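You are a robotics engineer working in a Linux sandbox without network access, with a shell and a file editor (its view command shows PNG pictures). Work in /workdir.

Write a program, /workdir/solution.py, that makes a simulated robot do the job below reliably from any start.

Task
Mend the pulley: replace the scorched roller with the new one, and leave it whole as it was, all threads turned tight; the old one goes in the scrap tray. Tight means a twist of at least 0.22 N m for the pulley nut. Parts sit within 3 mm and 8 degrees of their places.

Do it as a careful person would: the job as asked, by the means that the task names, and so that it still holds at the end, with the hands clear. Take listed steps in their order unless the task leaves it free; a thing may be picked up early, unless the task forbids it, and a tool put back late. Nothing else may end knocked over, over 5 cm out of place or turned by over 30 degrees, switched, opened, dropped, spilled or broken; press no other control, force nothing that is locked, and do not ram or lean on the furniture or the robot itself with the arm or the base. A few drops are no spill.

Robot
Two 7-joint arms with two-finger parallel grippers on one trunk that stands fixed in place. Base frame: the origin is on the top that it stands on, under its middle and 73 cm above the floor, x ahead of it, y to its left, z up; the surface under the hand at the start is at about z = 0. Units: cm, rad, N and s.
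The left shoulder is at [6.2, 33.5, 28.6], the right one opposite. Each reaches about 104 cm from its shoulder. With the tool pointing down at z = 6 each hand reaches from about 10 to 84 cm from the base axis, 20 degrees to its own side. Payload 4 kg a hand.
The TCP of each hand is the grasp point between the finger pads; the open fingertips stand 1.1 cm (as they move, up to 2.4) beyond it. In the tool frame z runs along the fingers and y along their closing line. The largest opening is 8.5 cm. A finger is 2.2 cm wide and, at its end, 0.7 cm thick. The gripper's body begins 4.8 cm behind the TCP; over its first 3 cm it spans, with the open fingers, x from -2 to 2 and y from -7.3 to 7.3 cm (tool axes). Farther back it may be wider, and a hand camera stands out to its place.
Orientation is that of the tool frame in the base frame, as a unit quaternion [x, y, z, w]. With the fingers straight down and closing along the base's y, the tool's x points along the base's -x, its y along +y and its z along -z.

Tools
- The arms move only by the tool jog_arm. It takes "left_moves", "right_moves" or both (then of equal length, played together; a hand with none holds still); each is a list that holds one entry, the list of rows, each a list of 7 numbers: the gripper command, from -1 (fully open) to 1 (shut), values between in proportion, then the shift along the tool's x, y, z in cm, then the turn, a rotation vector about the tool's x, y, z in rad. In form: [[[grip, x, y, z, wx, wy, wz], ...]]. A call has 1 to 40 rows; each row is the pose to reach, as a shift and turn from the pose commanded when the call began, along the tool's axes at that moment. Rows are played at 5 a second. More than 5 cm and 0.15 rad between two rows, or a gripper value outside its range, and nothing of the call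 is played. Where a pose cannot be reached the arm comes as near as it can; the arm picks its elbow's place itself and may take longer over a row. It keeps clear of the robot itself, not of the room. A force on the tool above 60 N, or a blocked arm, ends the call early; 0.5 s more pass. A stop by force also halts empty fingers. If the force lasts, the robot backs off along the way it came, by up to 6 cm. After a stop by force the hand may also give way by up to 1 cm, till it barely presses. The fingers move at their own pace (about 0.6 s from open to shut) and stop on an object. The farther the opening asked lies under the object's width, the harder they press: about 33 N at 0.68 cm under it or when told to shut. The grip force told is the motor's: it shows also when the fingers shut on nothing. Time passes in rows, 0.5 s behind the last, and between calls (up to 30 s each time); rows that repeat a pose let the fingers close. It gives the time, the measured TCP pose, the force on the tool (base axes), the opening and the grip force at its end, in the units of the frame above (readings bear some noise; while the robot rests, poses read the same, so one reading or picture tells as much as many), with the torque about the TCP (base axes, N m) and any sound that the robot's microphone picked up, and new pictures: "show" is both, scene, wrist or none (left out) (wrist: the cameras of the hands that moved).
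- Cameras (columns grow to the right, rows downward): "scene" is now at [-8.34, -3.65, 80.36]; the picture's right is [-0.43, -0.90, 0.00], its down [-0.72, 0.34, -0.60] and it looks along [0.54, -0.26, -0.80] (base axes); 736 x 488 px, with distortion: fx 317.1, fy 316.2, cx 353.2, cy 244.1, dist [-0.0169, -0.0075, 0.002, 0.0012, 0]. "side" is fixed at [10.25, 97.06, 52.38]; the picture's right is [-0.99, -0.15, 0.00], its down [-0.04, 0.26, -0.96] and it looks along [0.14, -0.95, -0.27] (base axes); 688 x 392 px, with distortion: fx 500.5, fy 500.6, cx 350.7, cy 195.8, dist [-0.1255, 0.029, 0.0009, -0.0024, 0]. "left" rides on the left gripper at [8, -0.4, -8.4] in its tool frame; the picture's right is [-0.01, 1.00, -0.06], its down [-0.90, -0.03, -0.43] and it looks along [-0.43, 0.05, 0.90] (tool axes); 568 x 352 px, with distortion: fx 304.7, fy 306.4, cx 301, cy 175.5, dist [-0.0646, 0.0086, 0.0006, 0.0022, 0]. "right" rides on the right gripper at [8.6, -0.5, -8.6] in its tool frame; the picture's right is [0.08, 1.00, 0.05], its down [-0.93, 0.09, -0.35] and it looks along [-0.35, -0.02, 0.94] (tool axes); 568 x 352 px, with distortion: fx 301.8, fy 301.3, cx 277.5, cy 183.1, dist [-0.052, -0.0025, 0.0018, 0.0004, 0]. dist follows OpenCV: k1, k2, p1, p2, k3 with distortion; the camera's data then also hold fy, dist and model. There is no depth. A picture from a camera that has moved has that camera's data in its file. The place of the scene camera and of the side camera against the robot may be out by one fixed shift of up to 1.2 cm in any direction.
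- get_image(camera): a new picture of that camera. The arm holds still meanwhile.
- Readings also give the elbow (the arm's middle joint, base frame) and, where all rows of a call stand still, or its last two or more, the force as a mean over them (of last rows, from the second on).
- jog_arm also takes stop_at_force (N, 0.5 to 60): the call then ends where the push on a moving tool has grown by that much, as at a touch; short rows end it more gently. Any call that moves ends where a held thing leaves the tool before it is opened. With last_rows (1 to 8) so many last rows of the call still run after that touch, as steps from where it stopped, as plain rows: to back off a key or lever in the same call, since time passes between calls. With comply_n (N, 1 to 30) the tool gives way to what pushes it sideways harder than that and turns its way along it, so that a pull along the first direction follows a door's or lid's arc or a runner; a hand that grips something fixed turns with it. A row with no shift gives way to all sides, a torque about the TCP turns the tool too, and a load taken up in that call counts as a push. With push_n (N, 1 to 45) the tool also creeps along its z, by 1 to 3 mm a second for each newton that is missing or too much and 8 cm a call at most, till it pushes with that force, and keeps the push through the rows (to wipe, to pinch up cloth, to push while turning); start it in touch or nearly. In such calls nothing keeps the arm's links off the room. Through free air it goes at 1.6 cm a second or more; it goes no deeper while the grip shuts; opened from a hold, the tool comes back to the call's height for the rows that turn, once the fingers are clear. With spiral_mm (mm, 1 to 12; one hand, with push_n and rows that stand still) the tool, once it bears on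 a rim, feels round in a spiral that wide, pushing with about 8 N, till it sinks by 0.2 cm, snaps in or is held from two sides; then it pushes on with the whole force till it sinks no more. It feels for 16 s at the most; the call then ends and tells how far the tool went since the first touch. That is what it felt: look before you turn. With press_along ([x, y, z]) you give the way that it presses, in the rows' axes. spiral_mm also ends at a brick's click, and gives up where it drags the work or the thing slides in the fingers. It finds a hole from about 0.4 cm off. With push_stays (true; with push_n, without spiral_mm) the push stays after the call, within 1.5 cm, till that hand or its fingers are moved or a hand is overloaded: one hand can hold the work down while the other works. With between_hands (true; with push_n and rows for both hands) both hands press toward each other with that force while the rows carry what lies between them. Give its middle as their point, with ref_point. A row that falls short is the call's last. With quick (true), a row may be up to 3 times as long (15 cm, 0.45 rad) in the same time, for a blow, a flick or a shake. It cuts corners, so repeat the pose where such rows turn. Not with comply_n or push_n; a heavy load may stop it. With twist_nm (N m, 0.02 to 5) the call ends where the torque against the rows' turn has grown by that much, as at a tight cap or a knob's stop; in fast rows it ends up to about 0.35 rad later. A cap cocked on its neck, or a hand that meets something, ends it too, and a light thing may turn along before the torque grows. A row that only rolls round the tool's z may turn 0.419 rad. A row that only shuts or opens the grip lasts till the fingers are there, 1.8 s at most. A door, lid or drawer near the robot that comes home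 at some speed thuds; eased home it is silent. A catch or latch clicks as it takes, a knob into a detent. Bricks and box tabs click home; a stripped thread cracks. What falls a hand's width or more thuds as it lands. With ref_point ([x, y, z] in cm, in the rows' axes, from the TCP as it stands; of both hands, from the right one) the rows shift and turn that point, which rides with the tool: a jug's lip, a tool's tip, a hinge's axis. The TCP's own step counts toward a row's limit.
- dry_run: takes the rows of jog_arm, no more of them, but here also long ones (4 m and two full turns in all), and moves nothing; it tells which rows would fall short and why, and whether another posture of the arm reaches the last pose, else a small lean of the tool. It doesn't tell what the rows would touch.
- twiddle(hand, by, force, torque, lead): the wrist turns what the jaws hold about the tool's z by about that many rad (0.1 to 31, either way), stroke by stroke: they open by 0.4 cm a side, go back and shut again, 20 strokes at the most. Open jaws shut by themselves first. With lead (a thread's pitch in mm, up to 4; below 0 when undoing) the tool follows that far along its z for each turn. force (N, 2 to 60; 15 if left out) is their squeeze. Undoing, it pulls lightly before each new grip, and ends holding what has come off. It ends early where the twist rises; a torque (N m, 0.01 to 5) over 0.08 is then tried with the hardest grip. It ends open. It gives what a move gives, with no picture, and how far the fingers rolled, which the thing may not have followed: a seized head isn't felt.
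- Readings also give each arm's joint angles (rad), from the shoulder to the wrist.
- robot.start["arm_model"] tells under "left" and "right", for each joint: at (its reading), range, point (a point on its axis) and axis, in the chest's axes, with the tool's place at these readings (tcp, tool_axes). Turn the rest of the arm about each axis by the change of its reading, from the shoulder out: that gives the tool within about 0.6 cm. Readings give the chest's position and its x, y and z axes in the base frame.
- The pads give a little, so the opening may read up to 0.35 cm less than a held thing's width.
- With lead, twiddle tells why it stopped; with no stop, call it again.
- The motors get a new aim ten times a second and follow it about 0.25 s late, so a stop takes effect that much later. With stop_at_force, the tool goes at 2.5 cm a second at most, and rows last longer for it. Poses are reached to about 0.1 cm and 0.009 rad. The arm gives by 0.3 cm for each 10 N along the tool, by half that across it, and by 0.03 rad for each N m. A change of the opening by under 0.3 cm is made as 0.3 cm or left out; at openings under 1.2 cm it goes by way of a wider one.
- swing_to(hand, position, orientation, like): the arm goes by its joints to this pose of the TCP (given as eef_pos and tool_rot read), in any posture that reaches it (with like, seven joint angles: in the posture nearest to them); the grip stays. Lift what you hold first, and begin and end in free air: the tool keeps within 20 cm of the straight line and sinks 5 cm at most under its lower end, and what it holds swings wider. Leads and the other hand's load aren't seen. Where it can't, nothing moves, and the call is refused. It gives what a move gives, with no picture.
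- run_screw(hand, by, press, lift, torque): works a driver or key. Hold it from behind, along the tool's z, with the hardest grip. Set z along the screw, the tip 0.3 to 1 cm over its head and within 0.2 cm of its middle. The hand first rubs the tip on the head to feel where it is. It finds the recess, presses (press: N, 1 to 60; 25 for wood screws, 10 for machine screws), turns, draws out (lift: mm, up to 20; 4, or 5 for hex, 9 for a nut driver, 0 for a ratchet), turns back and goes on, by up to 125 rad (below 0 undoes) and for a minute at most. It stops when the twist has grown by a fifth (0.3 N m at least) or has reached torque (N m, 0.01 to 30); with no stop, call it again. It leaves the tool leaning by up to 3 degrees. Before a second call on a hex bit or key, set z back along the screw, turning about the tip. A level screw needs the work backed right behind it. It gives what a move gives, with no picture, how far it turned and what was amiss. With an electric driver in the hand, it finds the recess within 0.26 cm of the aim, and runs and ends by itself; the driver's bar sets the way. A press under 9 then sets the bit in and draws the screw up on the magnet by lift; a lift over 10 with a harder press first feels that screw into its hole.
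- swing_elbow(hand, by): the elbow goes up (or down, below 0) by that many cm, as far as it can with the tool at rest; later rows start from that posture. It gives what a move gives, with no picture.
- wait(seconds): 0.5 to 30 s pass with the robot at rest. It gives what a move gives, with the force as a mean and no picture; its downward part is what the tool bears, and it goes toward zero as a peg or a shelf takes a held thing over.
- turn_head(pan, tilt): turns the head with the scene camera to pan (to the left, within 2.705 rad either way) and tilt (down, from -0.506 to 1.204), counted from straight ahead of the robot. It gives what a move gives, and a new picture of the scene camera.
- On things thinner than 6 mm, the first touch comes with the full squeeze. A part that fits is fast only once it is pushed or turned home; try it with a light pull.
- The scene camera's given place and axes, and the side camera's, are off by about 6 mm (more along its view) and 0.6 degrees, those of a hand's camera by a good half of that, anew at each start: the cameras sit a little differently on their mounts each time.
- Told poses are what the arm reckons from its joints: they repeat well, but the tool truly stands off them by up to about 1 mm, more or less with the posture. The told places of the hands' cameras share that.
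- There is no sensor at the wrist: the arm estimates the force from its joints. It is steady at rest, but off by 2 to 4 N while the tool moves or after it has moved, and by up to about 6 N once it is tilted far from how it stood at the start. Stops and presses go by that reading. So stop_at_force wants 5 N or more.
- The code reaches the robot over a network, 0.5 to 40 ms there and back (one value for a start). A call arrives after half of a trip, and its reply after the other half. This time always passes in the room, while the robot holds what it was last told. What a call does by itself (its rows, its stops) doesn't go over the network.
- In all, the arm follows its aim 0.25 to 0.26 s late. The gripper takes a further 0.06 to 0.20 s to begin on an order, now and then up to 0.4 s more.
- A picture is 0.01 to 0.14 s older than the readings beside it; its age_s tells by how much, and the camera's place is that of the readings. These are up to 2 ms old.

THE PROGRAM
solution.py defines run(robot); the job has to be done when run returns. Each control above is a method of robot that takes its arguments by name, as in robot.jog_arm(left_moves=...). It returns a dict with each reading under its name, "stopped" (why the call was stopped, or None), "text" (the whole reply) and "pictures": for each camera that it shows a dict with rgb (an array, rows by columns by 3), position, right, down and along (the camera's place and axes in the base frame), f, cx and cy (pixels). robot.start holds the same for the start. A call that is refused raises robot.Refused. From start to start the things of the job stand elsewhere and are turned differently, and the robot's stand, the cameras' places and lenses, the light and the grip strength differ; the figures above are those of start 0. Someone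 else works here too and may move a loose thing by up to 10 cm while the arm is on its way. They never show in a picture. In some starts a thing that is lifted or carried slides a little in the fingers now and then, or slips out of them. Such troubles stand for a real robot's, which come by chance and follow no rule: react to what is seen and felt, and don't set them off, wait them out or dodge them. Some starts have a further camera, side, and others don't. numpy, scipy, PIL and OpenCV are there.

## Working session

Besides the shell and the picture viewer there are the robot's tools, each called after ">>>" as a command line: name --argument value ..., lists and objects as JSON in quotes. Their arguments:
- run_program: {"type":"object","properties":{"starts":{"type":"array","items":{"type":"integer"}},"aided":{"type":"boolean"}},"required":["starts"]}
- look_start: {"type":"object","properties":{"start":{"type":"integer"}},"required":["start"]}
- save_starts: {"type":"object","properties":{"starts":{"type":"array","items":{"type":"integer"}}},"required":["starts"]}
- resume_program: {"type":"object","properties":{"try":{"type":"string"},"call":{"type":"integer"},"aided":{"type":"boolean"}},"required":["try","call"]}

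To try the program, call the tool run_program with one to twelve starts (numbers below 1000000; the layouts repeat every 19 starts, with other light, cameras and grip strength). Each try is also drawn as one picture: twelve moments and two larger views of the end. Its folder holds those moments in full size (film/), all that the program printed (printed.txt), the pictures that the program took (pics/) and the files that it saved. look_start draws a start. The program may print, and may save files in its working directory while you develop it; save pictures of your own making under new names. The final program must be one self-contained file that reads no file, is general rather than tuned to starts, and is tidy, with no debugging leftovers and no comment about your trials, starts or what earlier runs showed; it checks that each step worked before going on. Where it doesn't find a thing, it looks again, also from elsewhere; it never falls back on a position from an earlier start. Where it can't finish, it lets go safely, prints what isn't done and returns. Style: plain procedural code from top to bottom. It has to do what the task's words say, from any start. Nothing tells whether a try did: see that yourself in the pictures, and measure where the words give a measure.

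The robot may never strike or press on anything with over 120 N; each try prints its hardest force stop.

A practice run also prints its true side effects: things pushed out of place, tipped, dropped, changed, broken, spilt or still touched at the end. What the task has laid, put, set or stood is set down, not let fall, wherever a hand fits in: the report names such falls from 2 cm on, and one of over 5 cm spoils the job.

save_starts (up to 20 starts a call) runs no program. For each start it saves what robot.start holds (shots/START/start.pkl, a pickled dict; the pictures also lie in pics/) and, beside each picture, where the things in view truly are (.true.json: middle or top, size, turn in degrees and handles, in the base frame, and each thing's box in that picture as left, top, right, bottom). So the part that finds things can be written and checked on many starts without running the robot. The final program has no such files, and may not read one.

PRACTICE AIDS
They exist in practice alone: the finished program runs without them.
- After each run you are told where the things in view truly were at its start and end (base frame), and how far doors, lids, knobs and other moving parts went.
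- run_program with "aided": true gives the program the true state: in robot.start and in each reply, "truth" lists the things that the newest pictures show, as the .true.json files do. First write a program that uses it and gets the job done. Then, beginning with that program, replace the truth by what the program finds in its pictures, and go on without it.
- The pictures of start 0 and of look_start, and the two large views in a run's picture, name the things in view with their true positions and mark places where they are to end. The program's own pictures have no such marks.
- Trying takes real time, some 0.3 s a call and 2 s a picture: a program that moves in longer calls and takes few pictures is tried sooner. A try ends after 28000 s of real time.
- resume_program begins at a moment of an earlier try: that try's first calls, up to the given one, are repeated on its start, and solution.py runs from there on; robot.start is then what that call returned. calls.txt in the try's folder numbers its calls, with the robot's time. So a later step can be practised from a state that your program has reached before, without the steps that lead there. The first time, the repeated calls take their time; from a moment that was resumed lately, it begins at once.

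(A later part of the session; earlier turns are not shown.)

View /workdir/v/scenes0.png

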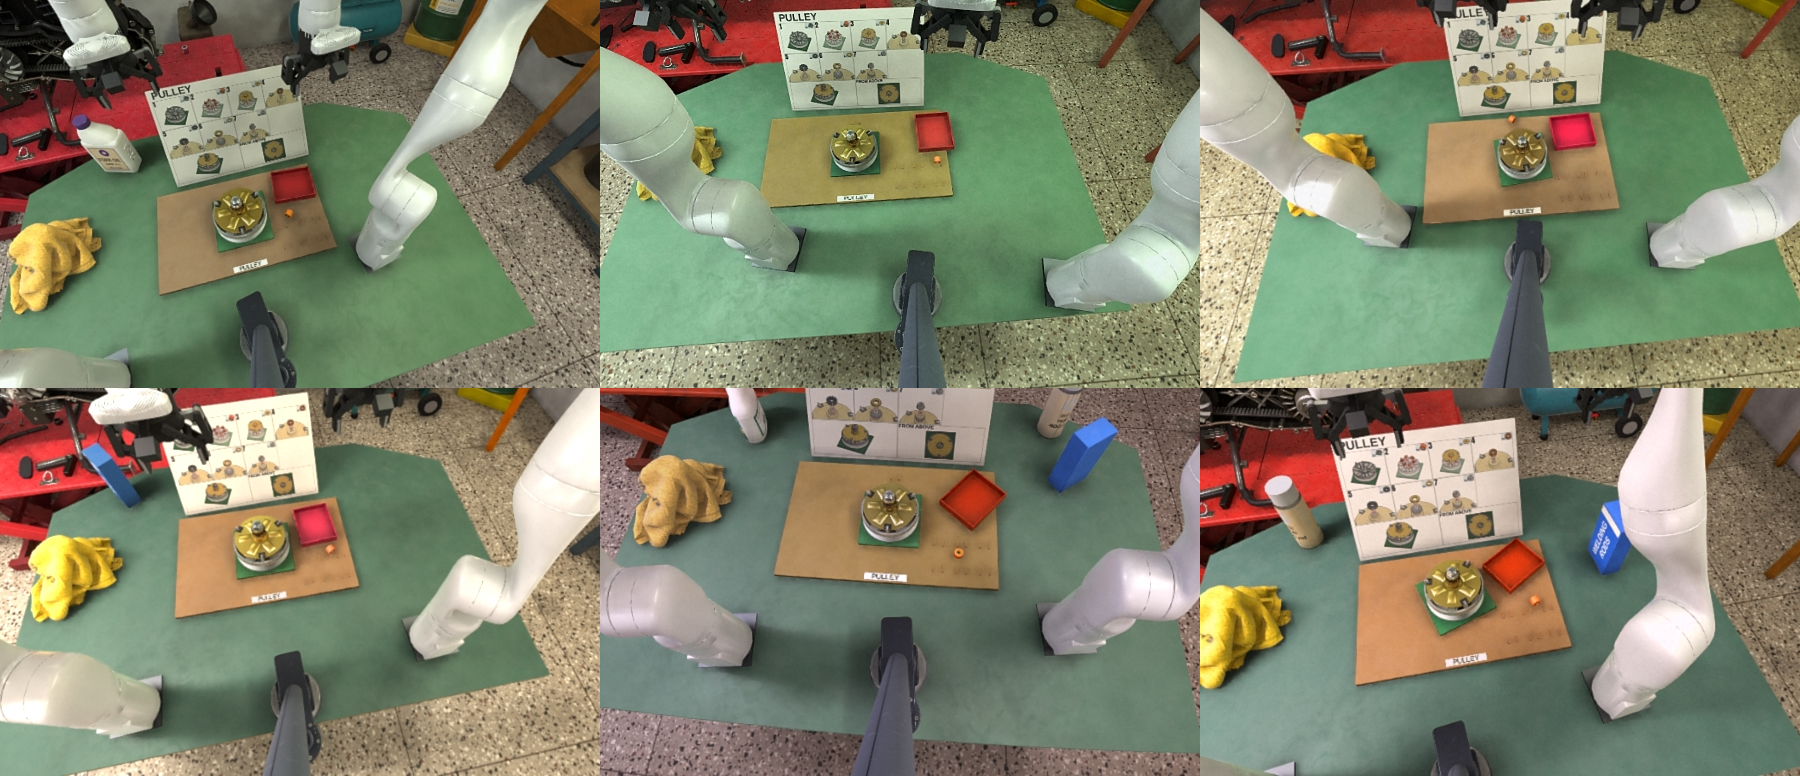

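View /workdir/v/scenes1.png

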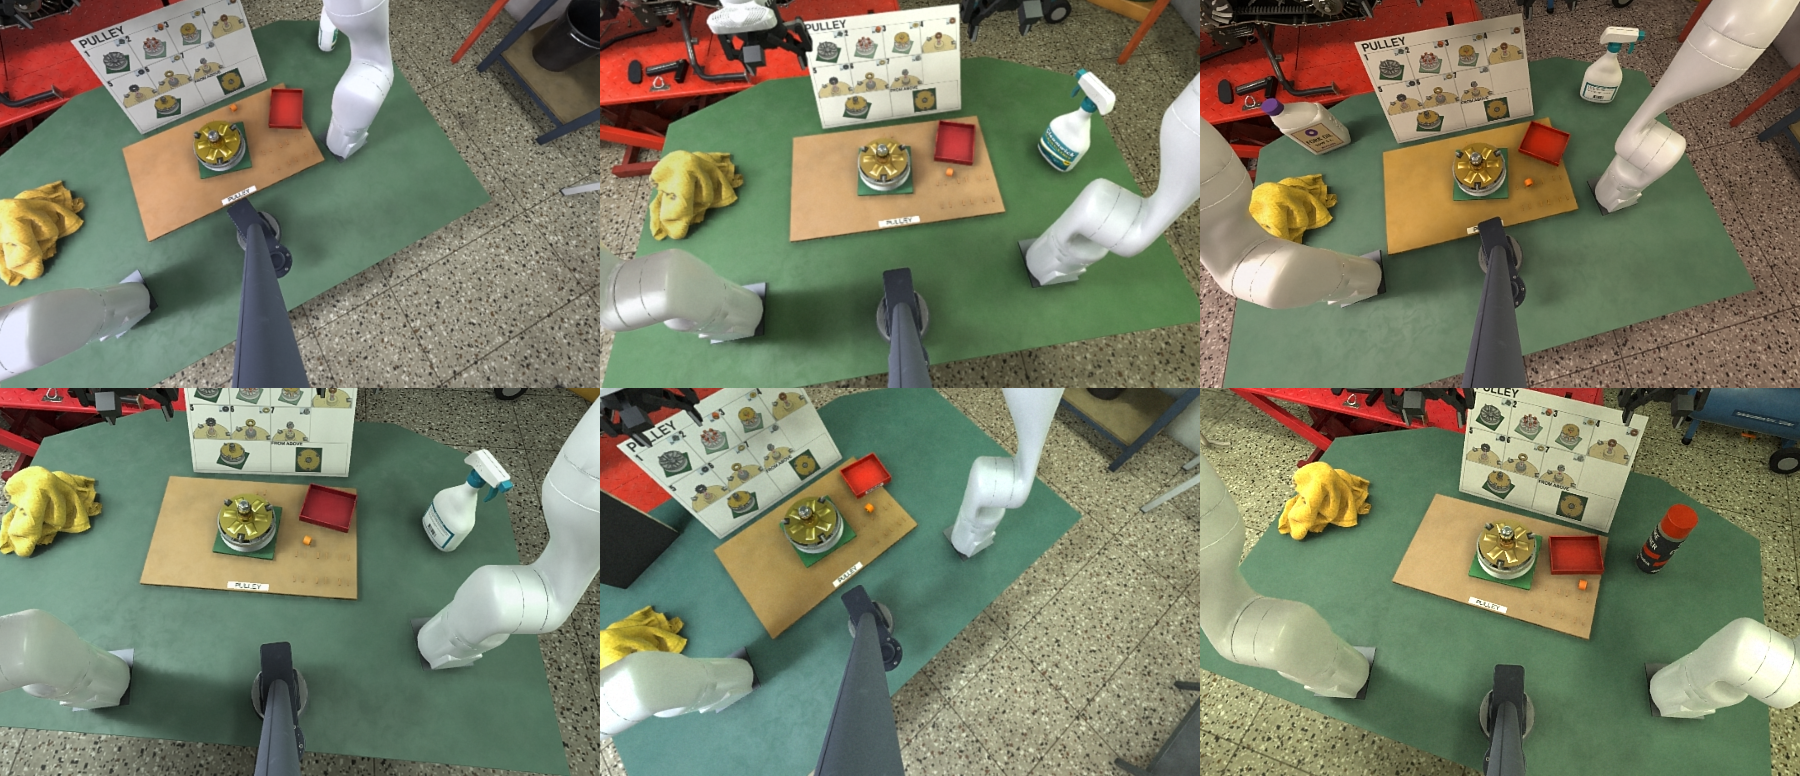

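View /workdir/v/scenes2.png

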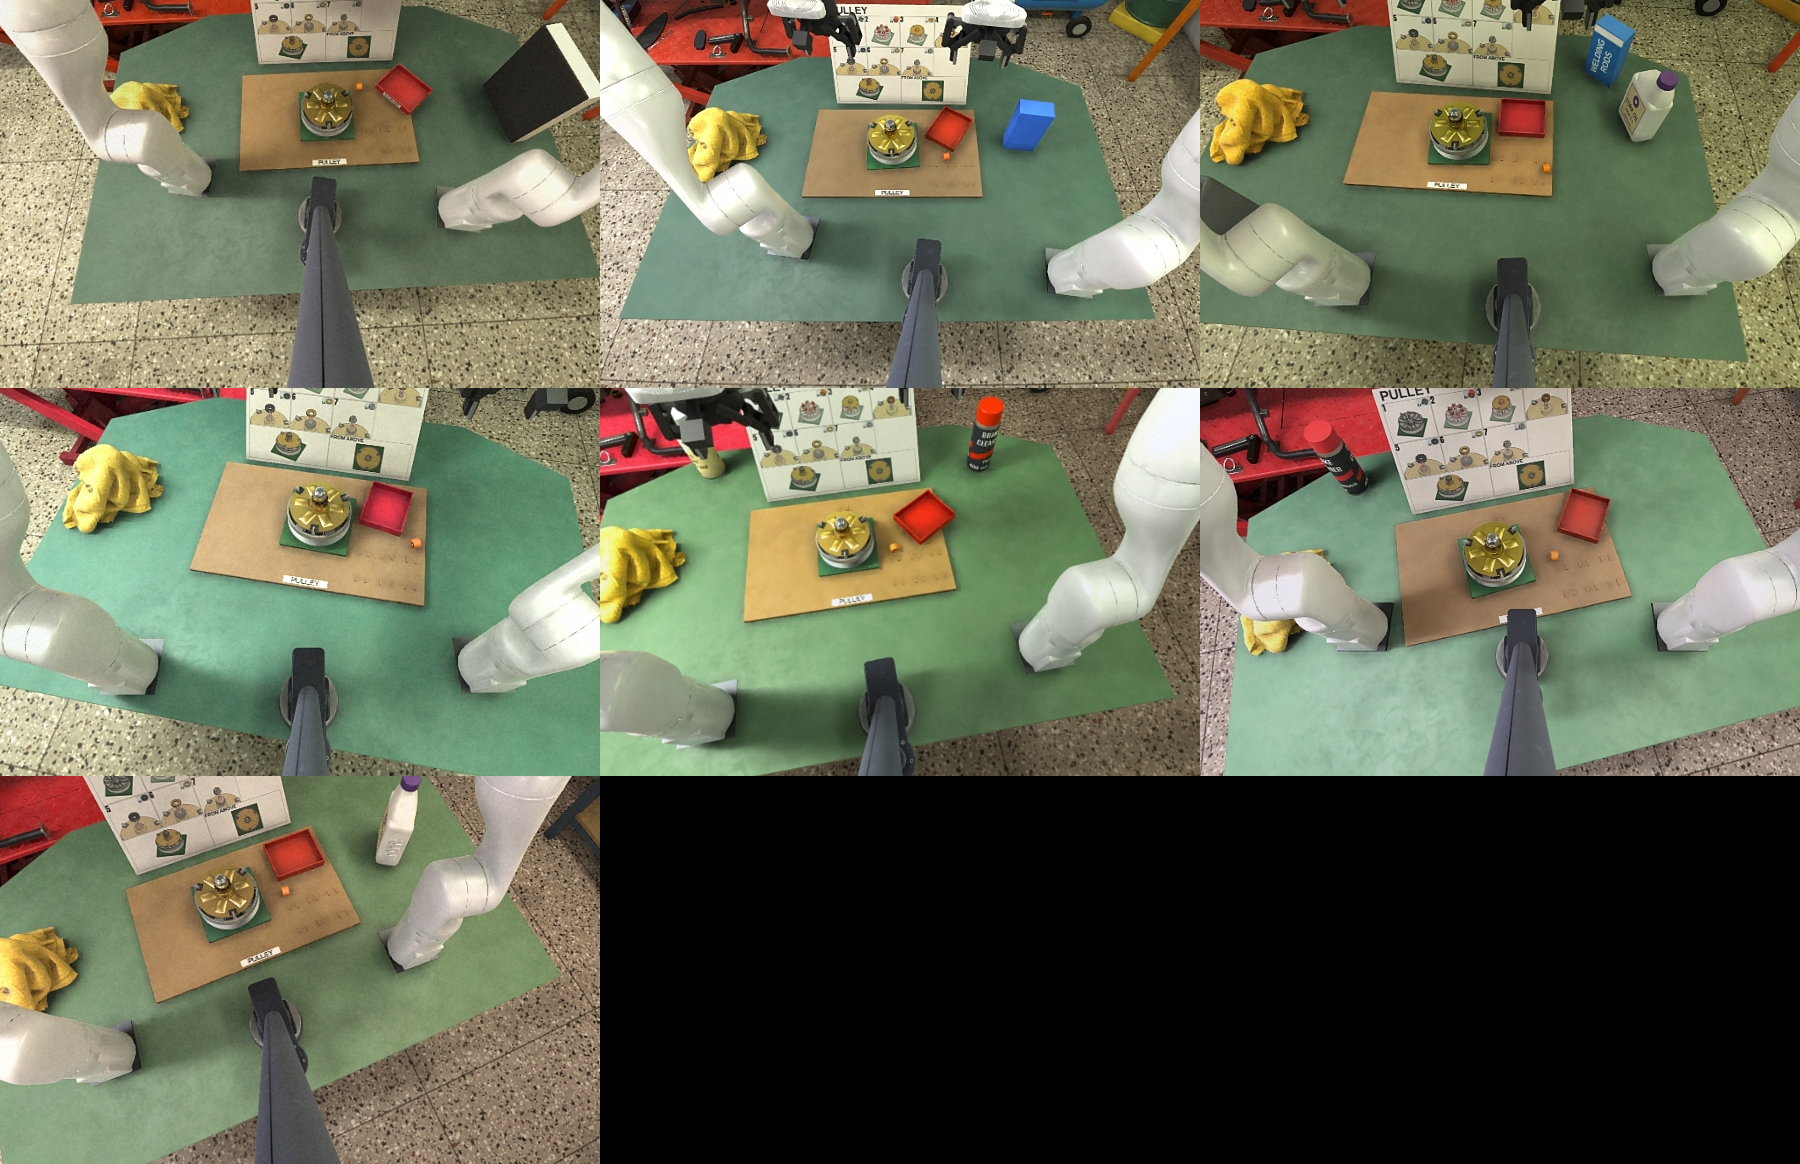

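```bash
cd /workdir; cat > summ.py <<'E'
import json,glob,pickle,sys
import numpy as np
for s in range(19):
    th={}
    for f in glob.glob(f'shots/{s}/pics/*.true.json'):
        for t in json.load(open(f))['things']:
            if 'centre' in t: th[(t['name'],tuple(t['centre']))]=t
    d=pickle.load(open(f'shots/{s}/start.pkl','rb'))
    S=[t for t in th.values() if t['name']=='sliding sheave'][0]
    B=([t for t in th.values() if t['name']=='pulley board']+[S])[0]
    a=np.radians(B['yaw']); R=np.array([[np.cos(a),np.sin(a)],[-np.sin(a),np.cos(a)]])
    print('==',s,'board',B['centre'],B['size'],B['yaw'],B['foot_top_z'],'sheave',S['centre'],S['yaw'],S['foot_top_z'])
    out=[];o2=[]
    for k in sorted(th,key=lambda k:k[1][2]):
        t=th[k]
        if t['name'] in('pulley board',): continue
        p=R@(np.array(t['centre'][:2])-S['centre'][:2])
        if np.hypot(*p)<.5: out.append(f"{t['name'].split()[-1]} {t['size'][0]}x{t['size'][2]} top{t['foot_top_z'][1]}"+(f" y{(t['yaw']-S['yaw'])%360:.0f}" if t['yaw']!=S['yaw'] else ''))
        elif np.hypot(*p)<6: 
            if 'scor' in t['name']: o2.append(f"scor r{np.hypot(*p):.1f} z{t['centre'][2]} a{(t['yaw']-S['yaw'])%360}")
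        elif t['name'] in ('roller','scrap tray','pulley leaflet'): o2.append(f"{t['name'].split()[-1]} {p.round(1)} z{t['centre'][2]} t{t.get('tilt')}")
    print('     ',' | '.join(out)); print('     ',' | '.join(o2))
E
python3 summ.py
```

```text
== 0 board [27.7, -5.2, 0.8] [44.5, 26.7, 1.5] -101.0 [0.0, 1.5] sheave [27.7, -5.2, 7.5] -101.0 [1.2, 13.7]
      sheave 14.5x12.5 top13.7 | plate 12.1x1.7 top9.7 | spacer 2.5x1.0 top10.7 | dog 3.2x0.9 top11.6 | washer 2.8x0.5 top12.2 | nut 2.6x1.2 top13.4
      roller [12.6 -1.7] z2.2 t6 | tray [15.6  6.5] z2.4 t0 | scor r3.9 z6.8 a180.0 | leaflet [ 3.2 25.3] z12.7 t0
== 1 board [32.9, 20.0, -0.2] [49.4, 27.1, 1.4] -79.0 [-0.9, 0.5] sheave [32.9, 20.0, 5.8] -79.0 [0.2, 11.4]
      sheave 12.9x11.2 top11.4 | plate 10.8x1.5 top7.8 | spacer 2.2x0.9 top8.7 | dog 2.9x0.8 top9.6 | washer 2.5x0.5 top10.0 | nut 2.3x1.1 top11.2 y214
      roller [21.6 -3.8] z1.2 t6 | tray [21.7  5.1] z1.4 t0 | scor r3.3 z5.2 a0.0 | leaflet [ 0.6 25. ] z11.5 t0
== 2 board [24.5, 4.0, 0.3] [47.9, 27.8, 1.6] -81.0 [-0.5, 1.0] sheave [25.6, 3.1, 6.4] -75.0 [0.7, 12.1]
      sheave 13.2x11.4 top12.1 | plate 11.1x1.5 top8.5 | spacer 2.3x0.9 top9.4 | dog 2.9x0.8 top10.2 | washer 2.5x0.5 top10.7 | nut 2.4x1.1 top11.8
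      roller [-1.9 11.9] z1.7 t19 | tray [14.   6.6] z1.9 t0 | leaflet [ 3.5 24.8] z12.2 t0
== 3 board [37.4, 1.6, 0.2] [45.8, 29.4, 1.6] -93.0 [-0.6, 1.0] sheave [37.4, 1.6, 7.2] -93.0 [0.7, 13.7]
      sheave 15.1x13.0 top13.7 | plate 12.6x1.7 top9.5 | spacer 2.6x1.1 top10.6 | dog 3.4x1.0 top11.6 | washer 2.9x0.5 top12.1 | nut 2.7x1.3 top13.5 y287
      roller [17.7 -3.3] z1.8 t6 | tray [14.7  5.4] z1.8 t0 | leaflet [-2.  26.1] z11.9 t0
== 4 board [31.2, 0.9, 0.4] [46.7, 28.7, 1.5] -96.0 [-0.4, 1.1] sheave [31.2, 0.9, 6.4] -96.0 [0.8, 12.1]
      sheave 13.0x11.2 top12.1 | plate 10.9x1.5 top8.4 | spacer 2.2x0.9 top9.4 | dog 2.9x0.8 top10.2 | washer 2.5x0.5 top10.7 | nut 2.3x1.1 top11.8
      roller [14.8 -7.3] z1.5 t90 | tray [17.9  5.8] z2.0 t0 | leaflet [-0.  25.9] z12.7 t0
== 5 board [33.5, -7.5, 0.1] [45.2, 28.7, 1.5] -96.0 [-0.6, 0.9] sheave [35.0, -7.2, 6.7] -78.0 [0.6, 12.7]
      sheave 14.0x12.1 top12.7 | plate 11.7x1.6 top8.8 | spacer 2.4x1.0 top9.8 | dog 3.1x0.9 top10.7 | washer 2.7x0.5 top11.2 | nut 2.5x1.2 top12.4
      roller [17.6 -4.7] z1.6 t6 | tray [14.8  5.5] z1.7 t0 | leaflet [-1.3 24.4] z12.5 t0
== 6 board [24.1, -4.9, 7.0] [13.8, 13.8, 12.0] -114.0 [1.0, 12.9] sheave [24.1, -4.9, 7.0] -114.0 [1.0, 12.9]
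      sheave 13.8x12.0 top12.9 | plate 11.6x1.6 top9.1 | spacer 2.4x1.0 top10.1 | dog 3.1x0.9 top11.0 | nut 2.5x1.2 top12.6
      roller [ 5.  11.6] z2.0 t6 | leaflet [-4.8 23.9] z12.2 t0
== 7 board [33.4, -2.4, 0.0] [50.5, 28.6, 1.4] -91.0 [-0.7, 0.7] sheave [34.0, -0.6, 6.2] -96.0 [0.4, 12.1]
      sheave 13.5x11.7 top12.1 | plate 11.3x1.5 top8.3 | spacer 2.3x1.0 top9.3 | dog 3.0x0.9 top10.1 | washer 2.6x0.5 top10.6 | nut 2.4x1.2 top11.8 y146
      roller [15.9 -3.1] z1.4 t0 | tray [18.9  5.2] z1.6 t0 | leaflet [ 3.7 25.4] z11.6 t0
== 8 board [22.4, -1.3, 6.9] [14.6, 14.6, 12.6] -107.0 [0.5, 13.2] sheave [22.4, -1.3, 6.9] -107.0 [0.5, 13.2]
      sheave 14.6x12.6 top13.2 | plate 12.3x1.7 top9.1 | spacer 2.5x1.0 top10.1 | dog 3.3x0.9 top11.1 | washer 2.8x0.5 top11.6 | nut 2.6x1.3 top13.0 y352
      roller [12.9 -3.2] z1.6 t6 | tray [17.7  8.3] z1.7 t0 | leaflet [-6.8 24. ] z12.2 t0
== 9 board [34.7, 2.5, 0.6] [46.7, 28.4, 1.5] -100.0 [-0.1, 1.4] sheave [35.3, 4.1, 7.0] -104.0 [1.1, 12.9]
      sheave 13.6x11.8 top12.9 | plate 11.4x1.6 top9.1 | spacer 2.3x1.0 top10.0 | dog 3.0x0.9 top10.9 | washer 2.6x0.5 top11.4 | nut 2.4x1.2 top12.7 y328
      roller [13.7 -2.2] z2.1 t0 | tray [18.2  6.9] z2.2 t0 | leaflet [ 3.2 25.6] z12.3 t0
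== 10 board [27.4, 1.3, 0.4] [45.8, 29.4, 1.4] -81.0 [-0.3, 1.1] sheave [28.8, 0.4, 7.4] -86.0 [0.8, 13.9]
      sheave 15.2x13.1 top13.9 | plate 12.7x1.7 top9.7 | spacer 2.6x1.1 top10.8 | dog 3.4x1.0 top11.8 | washer 2.9x0.5 top12.3 | nut 2.7x1.3 top13.8 y190
      roller [14.4 -4. ] z1.9 t2 | tray [20.   4.8] z2.0 t0 | leaflet [-1.1 24.6] z12.4 t0
== 11 board [33.9, 2.5, 0.4] [46.0, 26.5, 1.5] -104.0 [-0.4, 1.1] sheave [34.3, 1.9, 7.1] -101.0 [0.8, 13.3]
      sheave 14.5x12.5 top13.3 | plate 12.2x1.7 top9.3 | spacer 2.5x1.0 top10.3 | dog 3.2x0.9 top11.3 | washer 2.8x0.5 top11.8 | nut 2.6x1.2 top13.0
      roller [18.7 -2.3] z1.8 t4 | tray [15.5  4.8] z1.9 t0 | leaflet [ 2.3 24.3] z12.4 t0
== 12 board [26.6, 1.3, 0.5] [46.1, 28.0, 1.4] -80.0 [-0.2, 1.2] sheave [26.6, 1.3, 7.1] -80.0 [0.9, 13.3]
      sheave 14.3x12.3 top13.3 | plate 12.0x1.6 top9.3 | spacer 2.4x1.0 top10.3 | dog 3.2x0.9 top11.2 | washer 2.8x0.5 top11.7 | nut 2.5x1.2 top13.2 y192
      roller [9.6 7.9] z2.0 t7 | tray [21.8  6.5] z2.1 t0 | leaflet [ 1.3 26.6] z12.2 t0
== 13 board [33.3, 12.7, 0.3] [47.6, 28.1, 1.5] -83.0 [-0.4, 1.1] sheave [34.2, 13.2, 7.0] -79.0 [0.8, 13.2]
      sheave 14.4x12.5 top13.2 | plate 12.1x1.6 top9.2 | spacer 2.5x1.0 top10.2 | dog 3.2x0.9 top11.2 | washer 2.8x0.5 top11.7 | nut 2.6x1.2 top13.2 y30
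      roller [14.9 -3.6] z1.8 t0 | tray [16.   5.5] z1.9 t0 | leaflet [ 1.7 24.9] z12.3 t0
== 14 board [37.5, 13.1, 0.6] [47.2, 25.9, 1.5] -95.0 [-0.2, 1.3] sheave [37.6, 11.5, 7.2] -92.0 [1.0, 13.3]
      sheave 14.2x12.3 top13.3 | plate 11.9x1.6 top9.3 | spacer 2.4x1.0 top10.4 | dog 3.2x0.9 top11.3 | washer 2.7x0.5 top11.8 | nut 2.5x1.2 top13.0
      roller [20.5 -7. ] z2.0 t4 | tray [14.3  6.2] z2.2 t0 | scor r3.6 z6.5 a300.0 | leaflet [ 1.2 25.1] z12.7 t0
== 15 board [36.1, -1.5, 0.7] [49.4, 29.3, 1.5] -100.0 [-0.1, 1.4] sheave [37.0, -2.3, 7.6] -101.0 [1.1, 14.0]
      sheave 14.9x12.9 top14.0 | plate 12.5x1.7 top9.9 | spacer 2.6x1.1 top10.9 | dog 3.3x1.0 top11.9 | washer 2.9x0.5 top12.4 | nut 2.7x1.3 top13.8 y48
      roller [21.6 -2.2] z2.2 t0 | tray [14.5  5.7] z2.3 t0 | leaflet [-0.8 24.9] z12.8 t0
== 16 board [36.3, 3.6, 0.6] [46.2, 28.8, 1.5] -92.0 [-0.1, 1.4] sheave [36.3, 3.6, 7.0] -92.0 [1.1, 12.9]
      sheave 13.6x11.8 top12.9 | plate 11.4x1.6 top9.1 | spacer 2.3x1.0 top10.1 | dog 3.0x0.9 top10.9 | washer 2.6x0.5 top11.4 | nut 2.4x1.2 top12.6 y130
      roller [10.8 -2.5] z2.1 t6 | tray [19.2  4.9] z2.3 t0 | leaflet [ 0.5 26.2] z12.4 t0
== 17 board [21.6, 3.2, -0.2] [49.4, 28.8, 1.4] -77.0 [-0.9, 0.5] sheave [21.1, 5.9, 6.5] -73.0 [0.2, 12.8]
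      sheave 14.5x12.6 top12.8 | plate 12.2x1.7 top8.8 | spacer 2.5x1.0 top9.8 | dog 3.2x0.9 top10.7 | washer 2.8x0.5 top11.2 | nut 2.6x1.2 top12.6 y346
      roller [13.  -2.2] z1.3 t0 | tray [22.6  6.2] z1.4 t0 | scor r3.7 z5.8 a60.0 | leaflet [ 3.  25.8] z12.0 t0
== 18 board [28.2, -1.0, 0.4] [47.7, 28.8, 1.5] -88.0 [-0.3, 1.2] sheave [29.2, 1.1, 7.3] -88.0 [0.9, 13.6]
      sheave 14.7x12.7 top13.6 | plate 12.3x1.7 top9.5 | spacer 2.5x1.0 top10.6 | dog 3.3x0.9 top11.5 | washer 2.8x0.5 top12.0 | nut 2.6x1.3 top13.3
      roller [12.8 -1.8] z2.0 t7 | tray [18.1  6.2] z2.1 t0 | leaflet [ 1.5 25.6] z12.3 t0
```

```bash
cd /workdir; mkdir -p dev; cat > dev/base.py <<'E'
import numpy as np, cv2, pickle
from scipy.spatial.transform import Rotation as Rot
S = {}
LOG = []
DOWN = np.diag([-1.0, 1.0, -1.0])
def rz(a): return Rot.from_rotvec([0,0,a]).as_matrix()
def tool(yaw, pitch=0.0, roll=0.0):
    return rz(yaw) @ DOWN @ Rot.from_rotvec([0,pitch,0]).as_matrix() @ Rot.from_rotvec([roll,0,0]).as_matrix()
def take(r, tag=''):
    S['r'] = r
    h=S['hand']
    print(tag, 't',r['time'], r[h+'_eef_pos'], 'yaw %.1f'%np.degrees(yaw_of(pose()[1])), 'F',r[h+'_wrist_force'],'T',r[h+'_ft_torque'], 'open',r[h+'_opening'], r[h+'_grasp_force'], r['stopped'])
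    extra=[l for l in r['text'].split('\n') if not l.startswith(('time','left_','right_','chest','head'))]
    if extra: print('    >>',' / '.join(extra)[:600])
    return r
def pose():
    r, h = S['r'], S['hand']
    return np.array(r[h+'_eef_pos']), Rot.from_quat(r[h+'_tool_rot']).as_matrix()
def yaw_of(R): return np.arctan2(-R[0,1], R[1,1])
def gcmd(w): return float(np.clip(1-2*w/8.5,-1,1))
def jog(rows, tag='', **kw):
    return take(S['robot'].jog_arm(**{S['hand']+'_moves':[[list(map(float,r)) for r in rows]]}, **kw), tag)
def move(p=None, R=None, w=None, step=4.0, hold=0, tag='move', **kw):
    p0,R0 = pose()
    if w is not None: S['g']=gcmd(w)
    d = np.zeros(3) if p is None else R0.T@(np.array(p)-p0)
    v = np.zeros(3) if R is None else Rot.from_matrix(R0.T@R).as_rotvec()
    n = int(max(1,np.ceil(np.linalg.norm(d)/step),np.ceil(np.linalg.norm(v)/0.14)))
    rows=[[S['g'],*(d*k/n),*(v*k/n)] for k in range(1,n+1)]
    rows+= [rows[-1]]*hold
    return jog(rows, tag, **kw)
def grip(w,n=1):
    S['g']=gcmd(w)
    return jog([[S['g'],0,0,0,0,0,0]]*n,'grip %.2f'%w)
def snap(name, cam=None):
    cam=cam or S['hand']
    r=S['robot'].get_image(camera=cam)
    pic=r['pictures'][cam]
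    d=dict(pic); d['truth']=r.get('truth'); d['pose']=pose(); d['name']=name; d['cam']=cam
    pickle.dump(d,open(name+'.pkl','wb'))
    return d
def init(robot, hand, g=-1.0):
    S.update(robot=robot,hand=hand,r=robot.start,g=g)
def things(r):
    t=r['truth']
    return t['things'] if isinstance(t,dict) else t
def find(r,name): return [t for t in things(r) if t['name']==name and 'centre' in t]
def mount(pic):
    p,R=pose()
    return R.T@(pic['position']-p), R.T@np.array([pic['right'],pic['down'],pic['along']]).T
def look(target, dist, yaw, pitch, name=None):
    R=tool(yaw,pitch); c,A=S['mount']
    p=np.array(target)-dist*(R@A[:,2])-R@c
    move(p,R,hold=1)
    if name: return snap(name)
E
cat > dev/e1.py <<'E'
def run(robot):
    init(robot,'right')
    print(type(robot.start['truth']))
    S['mount']=mount(robot.start['pictures']['right'])
    c=np.array(find(robot.start,'starter dog')[0]['centre'])
    L=np.array(find(robot.start,'pulley leaflet')[0]['centre'])
    y=np.radians(-9)
    left=rz(y)@[0,1,0]; up=rz(y)@[0.58,0,0.81]
    look(L-left*9+up*3,19,y,0.45,'leafR')
    look(L+left*2+up*3,19,y,0.45,'leafM')
    look(L+left*10+up*3,19,y,0.45,'leafL')
    look(c,20,0,-0.36,'top20')
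    look(c,17,0,0,'front17')
    look(c,17,1.2,0,'side17')
    look(c,17,1.2,0.5,'side17b')
    look(c,14,1.2,0.7,'side14')
    move(pose()[0]+[0,0,10])
    for w in (6,4,3,2,1,0): grip(w)
    snap('shut')
    grip(3); snap('w3'); snap('w3side','side')
E
cat > mk.sh <<'E'
#!/bin/bash
cd /workdir; cat dev/base.py "$@" > solution.py
E
chmod +x mk.sh; ./mk.sh dev/e1.py
python3 -c "
exec(open('dev/base.py').read())
print(tool(0,0.45)@[-0.35,0,0.94])"
```

```text
[-0.09371112  0.         -0.99865821]
```

```bash
cd /workdir; sed -i 's/Rot.from_rotvec(\[0,pitch,0\])/Rot.from_rotvec([0,-pitch,0])/' dev/base.py; ./mk.sh dev/e1.py
```

```text
(no output)
```

>>> run_program --starts '[0]' --aided true

```text
start 0: the program ran to its end; ended at 21 s after 27 calls; force stops 0; side effects: none; picture: runs/002_start0/film.png
truly, at the start (base frame, cm): roller middle [23.6, -17.2, 2.2], turned -143.0 degrees; roller middle [24.9, -2.8, 6.8], turned 139.0 degrees; ramp plate middle [27.6, -5.2, 8.9], turned -101.0 degrees; starter dog middle [27.7, -5.2, 11.2], turned -101.0 degrees; bronze spacer middle [27.7, -5.2, 10.2], turned -101.0 degrees; thrust washer middle [27.7, -5.2, 11.9], turned -101.0 degrees; pulley nut middle [27.7, -5.2, 12.8], turned -101.0 degrees; scorched roller middle [28.4, -1.4, 6.8], turned 79.0 degrees; scrap tray top [31.1, -21.8, 1.6], turned 75.0 degrees; scrap tray middle [31.1, -21.8, 2.4], turned 75.0 degrees; pulley leaflet middle [51.9, -13.2, 12.7], turned -99.0 degrees; fork oil bottle middle [61.0, 21.3, 10.9], turned 62.0 degrees; sliding sheave middle [27.7, -5.2, 7.5], turned -101.0 degrees; pulley board middle [27.7, -5.2, 0.8], turned -101.0 degrees
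truly, at the end (base frame, cm): roller middle [23.6, -17.2, 2.2], turned -143.0 degrees; roller middle [24.9, -2.8, 6.8], turned 139.0 degrees; ramp plate middle [27.6, -5.2, 8.9], turned -101.0 degrees; starter dog middle [27.7, -5.2, 11.2], turned -101.0 degrees; bronze spacer middle [27.7, -5.2, 10.2], turned -101.0 degrees; thrust washer middle [27.7, -5.2, 11.9], turned -101.0 degrees; pulley nut middle [27.7, -5.2, 12.8], turned -101.0 degrees; scorched roller middle [28.4, -1.4, 6.8], turned 79.0 degrees; scrap tray top [31.1, -21.8, 1.6], turned 75.0 degrees; sliding sheave middle [27.7, -5.2, 7.5], turned -101.0 degrees; pulley board middle [27.7, -5.2, 0.8], turned -101.0 degrees; scrap tray middle [31.1, -21.8, 2.4], turned 75.0 degrees; pulley leaflet middle [51.9, -13.2, 12.7], turned -99.0 degrees; fork oil bottle middle [61.0, 21.3, 10.9], turned 62.0 degrees
llow a turn about the tool's z of: [4.887, -1.571]
move t 7.7 [30.4, -4.52, 18.52] yaw -0.0 F [-0.5, 1.5, -2.3] T [-0.02, -0.18, -0.05] open 8.51 0.0 None
    >> right joints allow a turn about the tool's z of: [4.538, -1.745]
move t 8.7 [30.3, -4.35, 18.51] yaw 7.5 F [-0.1, 0.4, -1.8] T [0.08, -0.1, 0.04] open 8.51 0.0 None
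    >> right hand out of reach, approached as far as the arm can: row 2 (row 2: joint 1 at its end (1 is at the shoulder); short by 0.5 cm and 0.14 rad) / right joints allow a turn about the tool's z of: [4.712, -1.571]
move t 11.3 [26.6, -6.01, 18.84] yaw 69.0 F [0.2, 1.4, -1.9] T [0.14, 0.07, -0.13] open 8.51 0.0 None
    >> right joints allow a turn about the tool's z of: [6.283, -1.047]
move t 12.1 [26.7, -5.7, 18.41] yaw 68.5 F [-0.8, 1.5, -0.3] T [0.09, -0.21, -0.24] open 8.51 0.1 None
    >> right hand out of reach, approached as far as the arm can: row 1 (row 1: joint 4 at its end (1 is at the shoulder); short by 0.5 cm and 0.052 rad) / right joints allow a turn about the tool's z of: [6.283, -1.047]
move t 13.2 [26.64, -5.74, 28.45] yaw 68.5 F [-2.8, 1.7, -1.6] T [0.14, -0.33, -0.57] open 8.51 0.0 None
    >> right joints allow a turn about the tool's z of: [6.283, -1.047]
grip 6.00 t 14.2 [26.64, -5.72, 28.44] yaw 68.9 F [-2.2, 2.3, -1.3] T [-0.02, -0.33, -0.56] open 6.04 0.0 None
    >> right joints allow a turn about the tool's z of: [6.283, -1.047]
grip 4.00 t 15.1 [26.64, -5.72, 28.44] yaw 68.9 F [-2.2, 2.2, -1.3] T [0.0, -0.33, -0.55] open 4.05 0.0 None
    >> right joints allow a turn about the tool's z of: [6.283, -1.047]
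grip 3.00 t 16.2 [26.64, -5.72, 28.44] yaw 68.9 F [-2.2, 2.4, -1.3] T [-0.03, -0.32, -0.56] open 3.04 0.1 None
    >> right joints allow a turn about the tool's z of: [6.283, -1.047]
grip 2.00 t 17.6 [26.64, -5.72, 28.44] yaw 68.9 F [-2.1, 2.4, -1.2] T [-0.03, -0.31, -0.55] open 2.03 0.1 None
    >> right joints allow a turn about the tool's z of: [6.283, -1.047]
grip 1.00 t 18.7 [26.64, -5.72, 28.43] yaw 68.9 F [-2.0, 2.4, -1.2] T [-0.03, -0.31, -0.55] open 1.04 0.1 None
    >> right joints allow a turn about the tool's z of: [6.283, -1.047]
grip 0.00 t 19.6 [26.64, -5.72, 28.43] yaw 68.9 F [-2.2, 2.5, -1.3] T [-0.03, -0.33, -0.56] open 0.0 23.8 None
    >> right joints allow a turn about the tool's z of: [6.283, -1.047]
grip 3.00 t 20.8 [26.64, -5.72, 28.42] yaw 68.9 F [-2.2, 2.3, -1.4] T [-0.02, -0.33, -0.56] open 3.0 0.1 None
    >> right joints allow a turn about the tool's z of: [6.283, -1.047]
```

```bash
cd /workdir; ls runs/002_start0 runs/002_start0/*/ ; head -c 2500 runs/002_start0/printed.txt; cat > sheet.py <<'E'
import sys,pickle,cv2,numpy as np
# usage: sheet.py out cols scale files...
out,cols,sc=sys.argv[1],int(sys.argv[2]),float(sys.argv[3])
ims=[]
for f in sys.argv[4:]:
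    crop=None
    if '@' in f: f,c=f.split('@'); crop=list(map(int,c.split(',')))
    im=pickle.load(open(f,'rb'))['rgb'][...,::-1].copy() if f.endswith('.pkl') else cv2.imread(f)
    if crop: im=im[crop[1]:crop[3],crop[0]:crop[2]]
    im=cv2.resize(im,None,fx=sc,fy=sc,interpolation=cv2.INTER_CUBIC if sc>1 else cv2.INTER_AREA)
    cv2.putText(im,'/'.join(f.split('/')[-2:])[-34:],(3,12),0,0.4,(0,255,255),1)
    ims.append(im)
H=max(i.shape[0] for i in ims);W=max(i.shape[1] for i in ims)
ims=[cv2.copyMakeBorder(i,0,H-i.shape[0],0,W-i.shape[1],0) for i in ims]
while len(ims)%cols: ims.append(ims[0]*0)
cv2.imwrite(out,np.vstack([np.hstack(ims[i:i+cols]) for i in range(0,len(ims),cols)]))
E
```

```text
runs/002_start0:
calls.txt
film
film.png
front17.pkl
leafL.pkl
leafM.pkl
leafR.pkl
pics
printed.txt
shut.pkl
side14.pkl
side17.pkl
side17b.pkl
solution.py
top20.pkl
w3.pkl
w3side.pkl

runs/002_start0/film/:
00_0s.png
01_0s.png
02_6s.png
03_6s.png
04_6s.png
05_12s.png
06_12s.png
07_18s.png
08_18s.png
09_18s.png
10_21s.png
11_21s.png

runs/002_start0/pics/:
000_left.json
000_left.png
000_right.json
000_right.png
000_scene.json
000_scene.png
000_side.json
000_side.png
002_right.json
002_right.png
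004_right.json
004_right.png
006_right.json
006_right.png
009_right.json
009_right.png
011_right.json
011_right.png
013_right.json
013_right.png
015_right.json
015_right.png
018_right.json
018_right.png
027_right.json
027_right.png
029_right.json
029_right.png
030_side.json
030_side.png
<class 'list'>
move t 1.8 [50.09, -21.24, 24.21] yaw -8.7 F [-0.3, 0.3, -2.9] T [0.08, -0.22, -0.14] open 8.51 0.2 None
    >> right joints allow a turn about the tool's z of: [5.236, -1.571]
move t 3.1 [51.89, -10.39, 24.17] yaw -9.0 F [0.3, -0.8, -2.2] T [0.22, -0.18, -0.01] open 8.51 0.0 None
    >> right joints allow a turn about the tool's z of: [4.712, -1.571]
move t 4.4 [52.67, -5.99, 24.25] yaw -9.2 F [-0.5, -0.2, -4.1] T [0.15, -0.15, 0.0] open 8.51 0.1 None
    >> right hand out of reach, approached as far as the arm can: row 2 (row 2: the arm would meet the other arm; short by 3.5 cm and 0.0 rad) / right joints allow a turn about the tool's z of: [4.538, -1.571]
move t 6.4 [32.68, -4.42, 20.04] yaw 0.0 F [-0.4, 0.4, -4.0] T [-0.03, 0.02, 0.09] open 8.51 0.0 None
    >> right joints allow a turn about the tool's z of: [4.887, -1.571]
move t 7.7 [30.4, -4.52, 18.52] yaw -0.0 F [-0.5, 1.5, -2.3] T [-0.02, -0.18, -0.05] open 8.51 0.0 None
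    >> right joints allow a turn about the tool's z of: [4.538, -1.745]
move t 8.7 [30.3, -4.35, 18.51] yaw 7.5 F [-0.1, 0.4, -1.8] T [0.08, -0.1, 0.04] open 8.51 0.0 None
    >> right hand out of reach, approached as far as the arm can: row 2 (row 2: joint 1 at its end (1 is at the shoulder); short by 0.5 cm and 0.14 rad) / right joints allow a turn about the tool's z of: [4.712, -1.571]
move t 11.3 [26.6, -6.01, 18.84] yaw 69.0 F [0.2, 1.4, -1.9] T [0.14, 0.07, -0.13] open 8.51 0.0 None
    >> right joints allow a turn about the tool's z of: [6.283, -1.047]
move t 12.1 [26.7, -5.7, 18.41] yaw 68.5 F [-0.8, 1.5, -0.3] T [0.09, -0.21, -0.24] open 8.51 0.1 None
    >> right hand out of reach, approached as far as the arm can: row 1 (row 1: joint 4 at its end (1 is at the shoulder); short by 0.5 cm and 0.052 rad) / right joints allow a turn about the tool's z of: [6.283, -1.047]
move t 13.2 [26.64, -5.74, 28.45] yaw 68.5 F [-2.8, 1.7, -1.6] T [0.14, -0.33, -0.57] open 8.51 0.0 None
    >> right joints allow a turn about the tool's z of: [6.283, -1.047]
grip 6.00 t 14.2 [26.64, -5.72, 28.44] yaw 68.9 F [-2.2, 2.3, -1.3] T [-0.02, -0.33, -0.56] open 6.04 0.0 None
    >> right joints allow a turn about the tool's z of: [6.283, -1.047]
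grip 4.00 t 15.1 [26.64, -5.72, 28.44] yaw 68.9 F [-2.2, 2.2, -1.3] T [0.0, -0.33, -0.55] open 4.05 0.0 None
    >> right joints allow a turn about the tool's z of: [6.283, -1.047]
grip 3.00 t 16.2 [26.64, -5.72, 28.44] yaw 68.9 F [-2.2, 2.4, -1.3] T [-0.03, -0.32, -0.56] open 3.04 0.1 Non
```

```bash
cd /workdir; R=runs/002_start0; python3 sheet.py v/a.png 2 1.6 $R/leafR.pkl $R/leafM.pkl $R/top20.pkl $R/front17.pkl $R/side17b.pkl $R/w3.pkl;  python3 sheet.py v/b.png 1 4 $R/w3side.pkl@230,100,450,320
```

```text
(no output)
```

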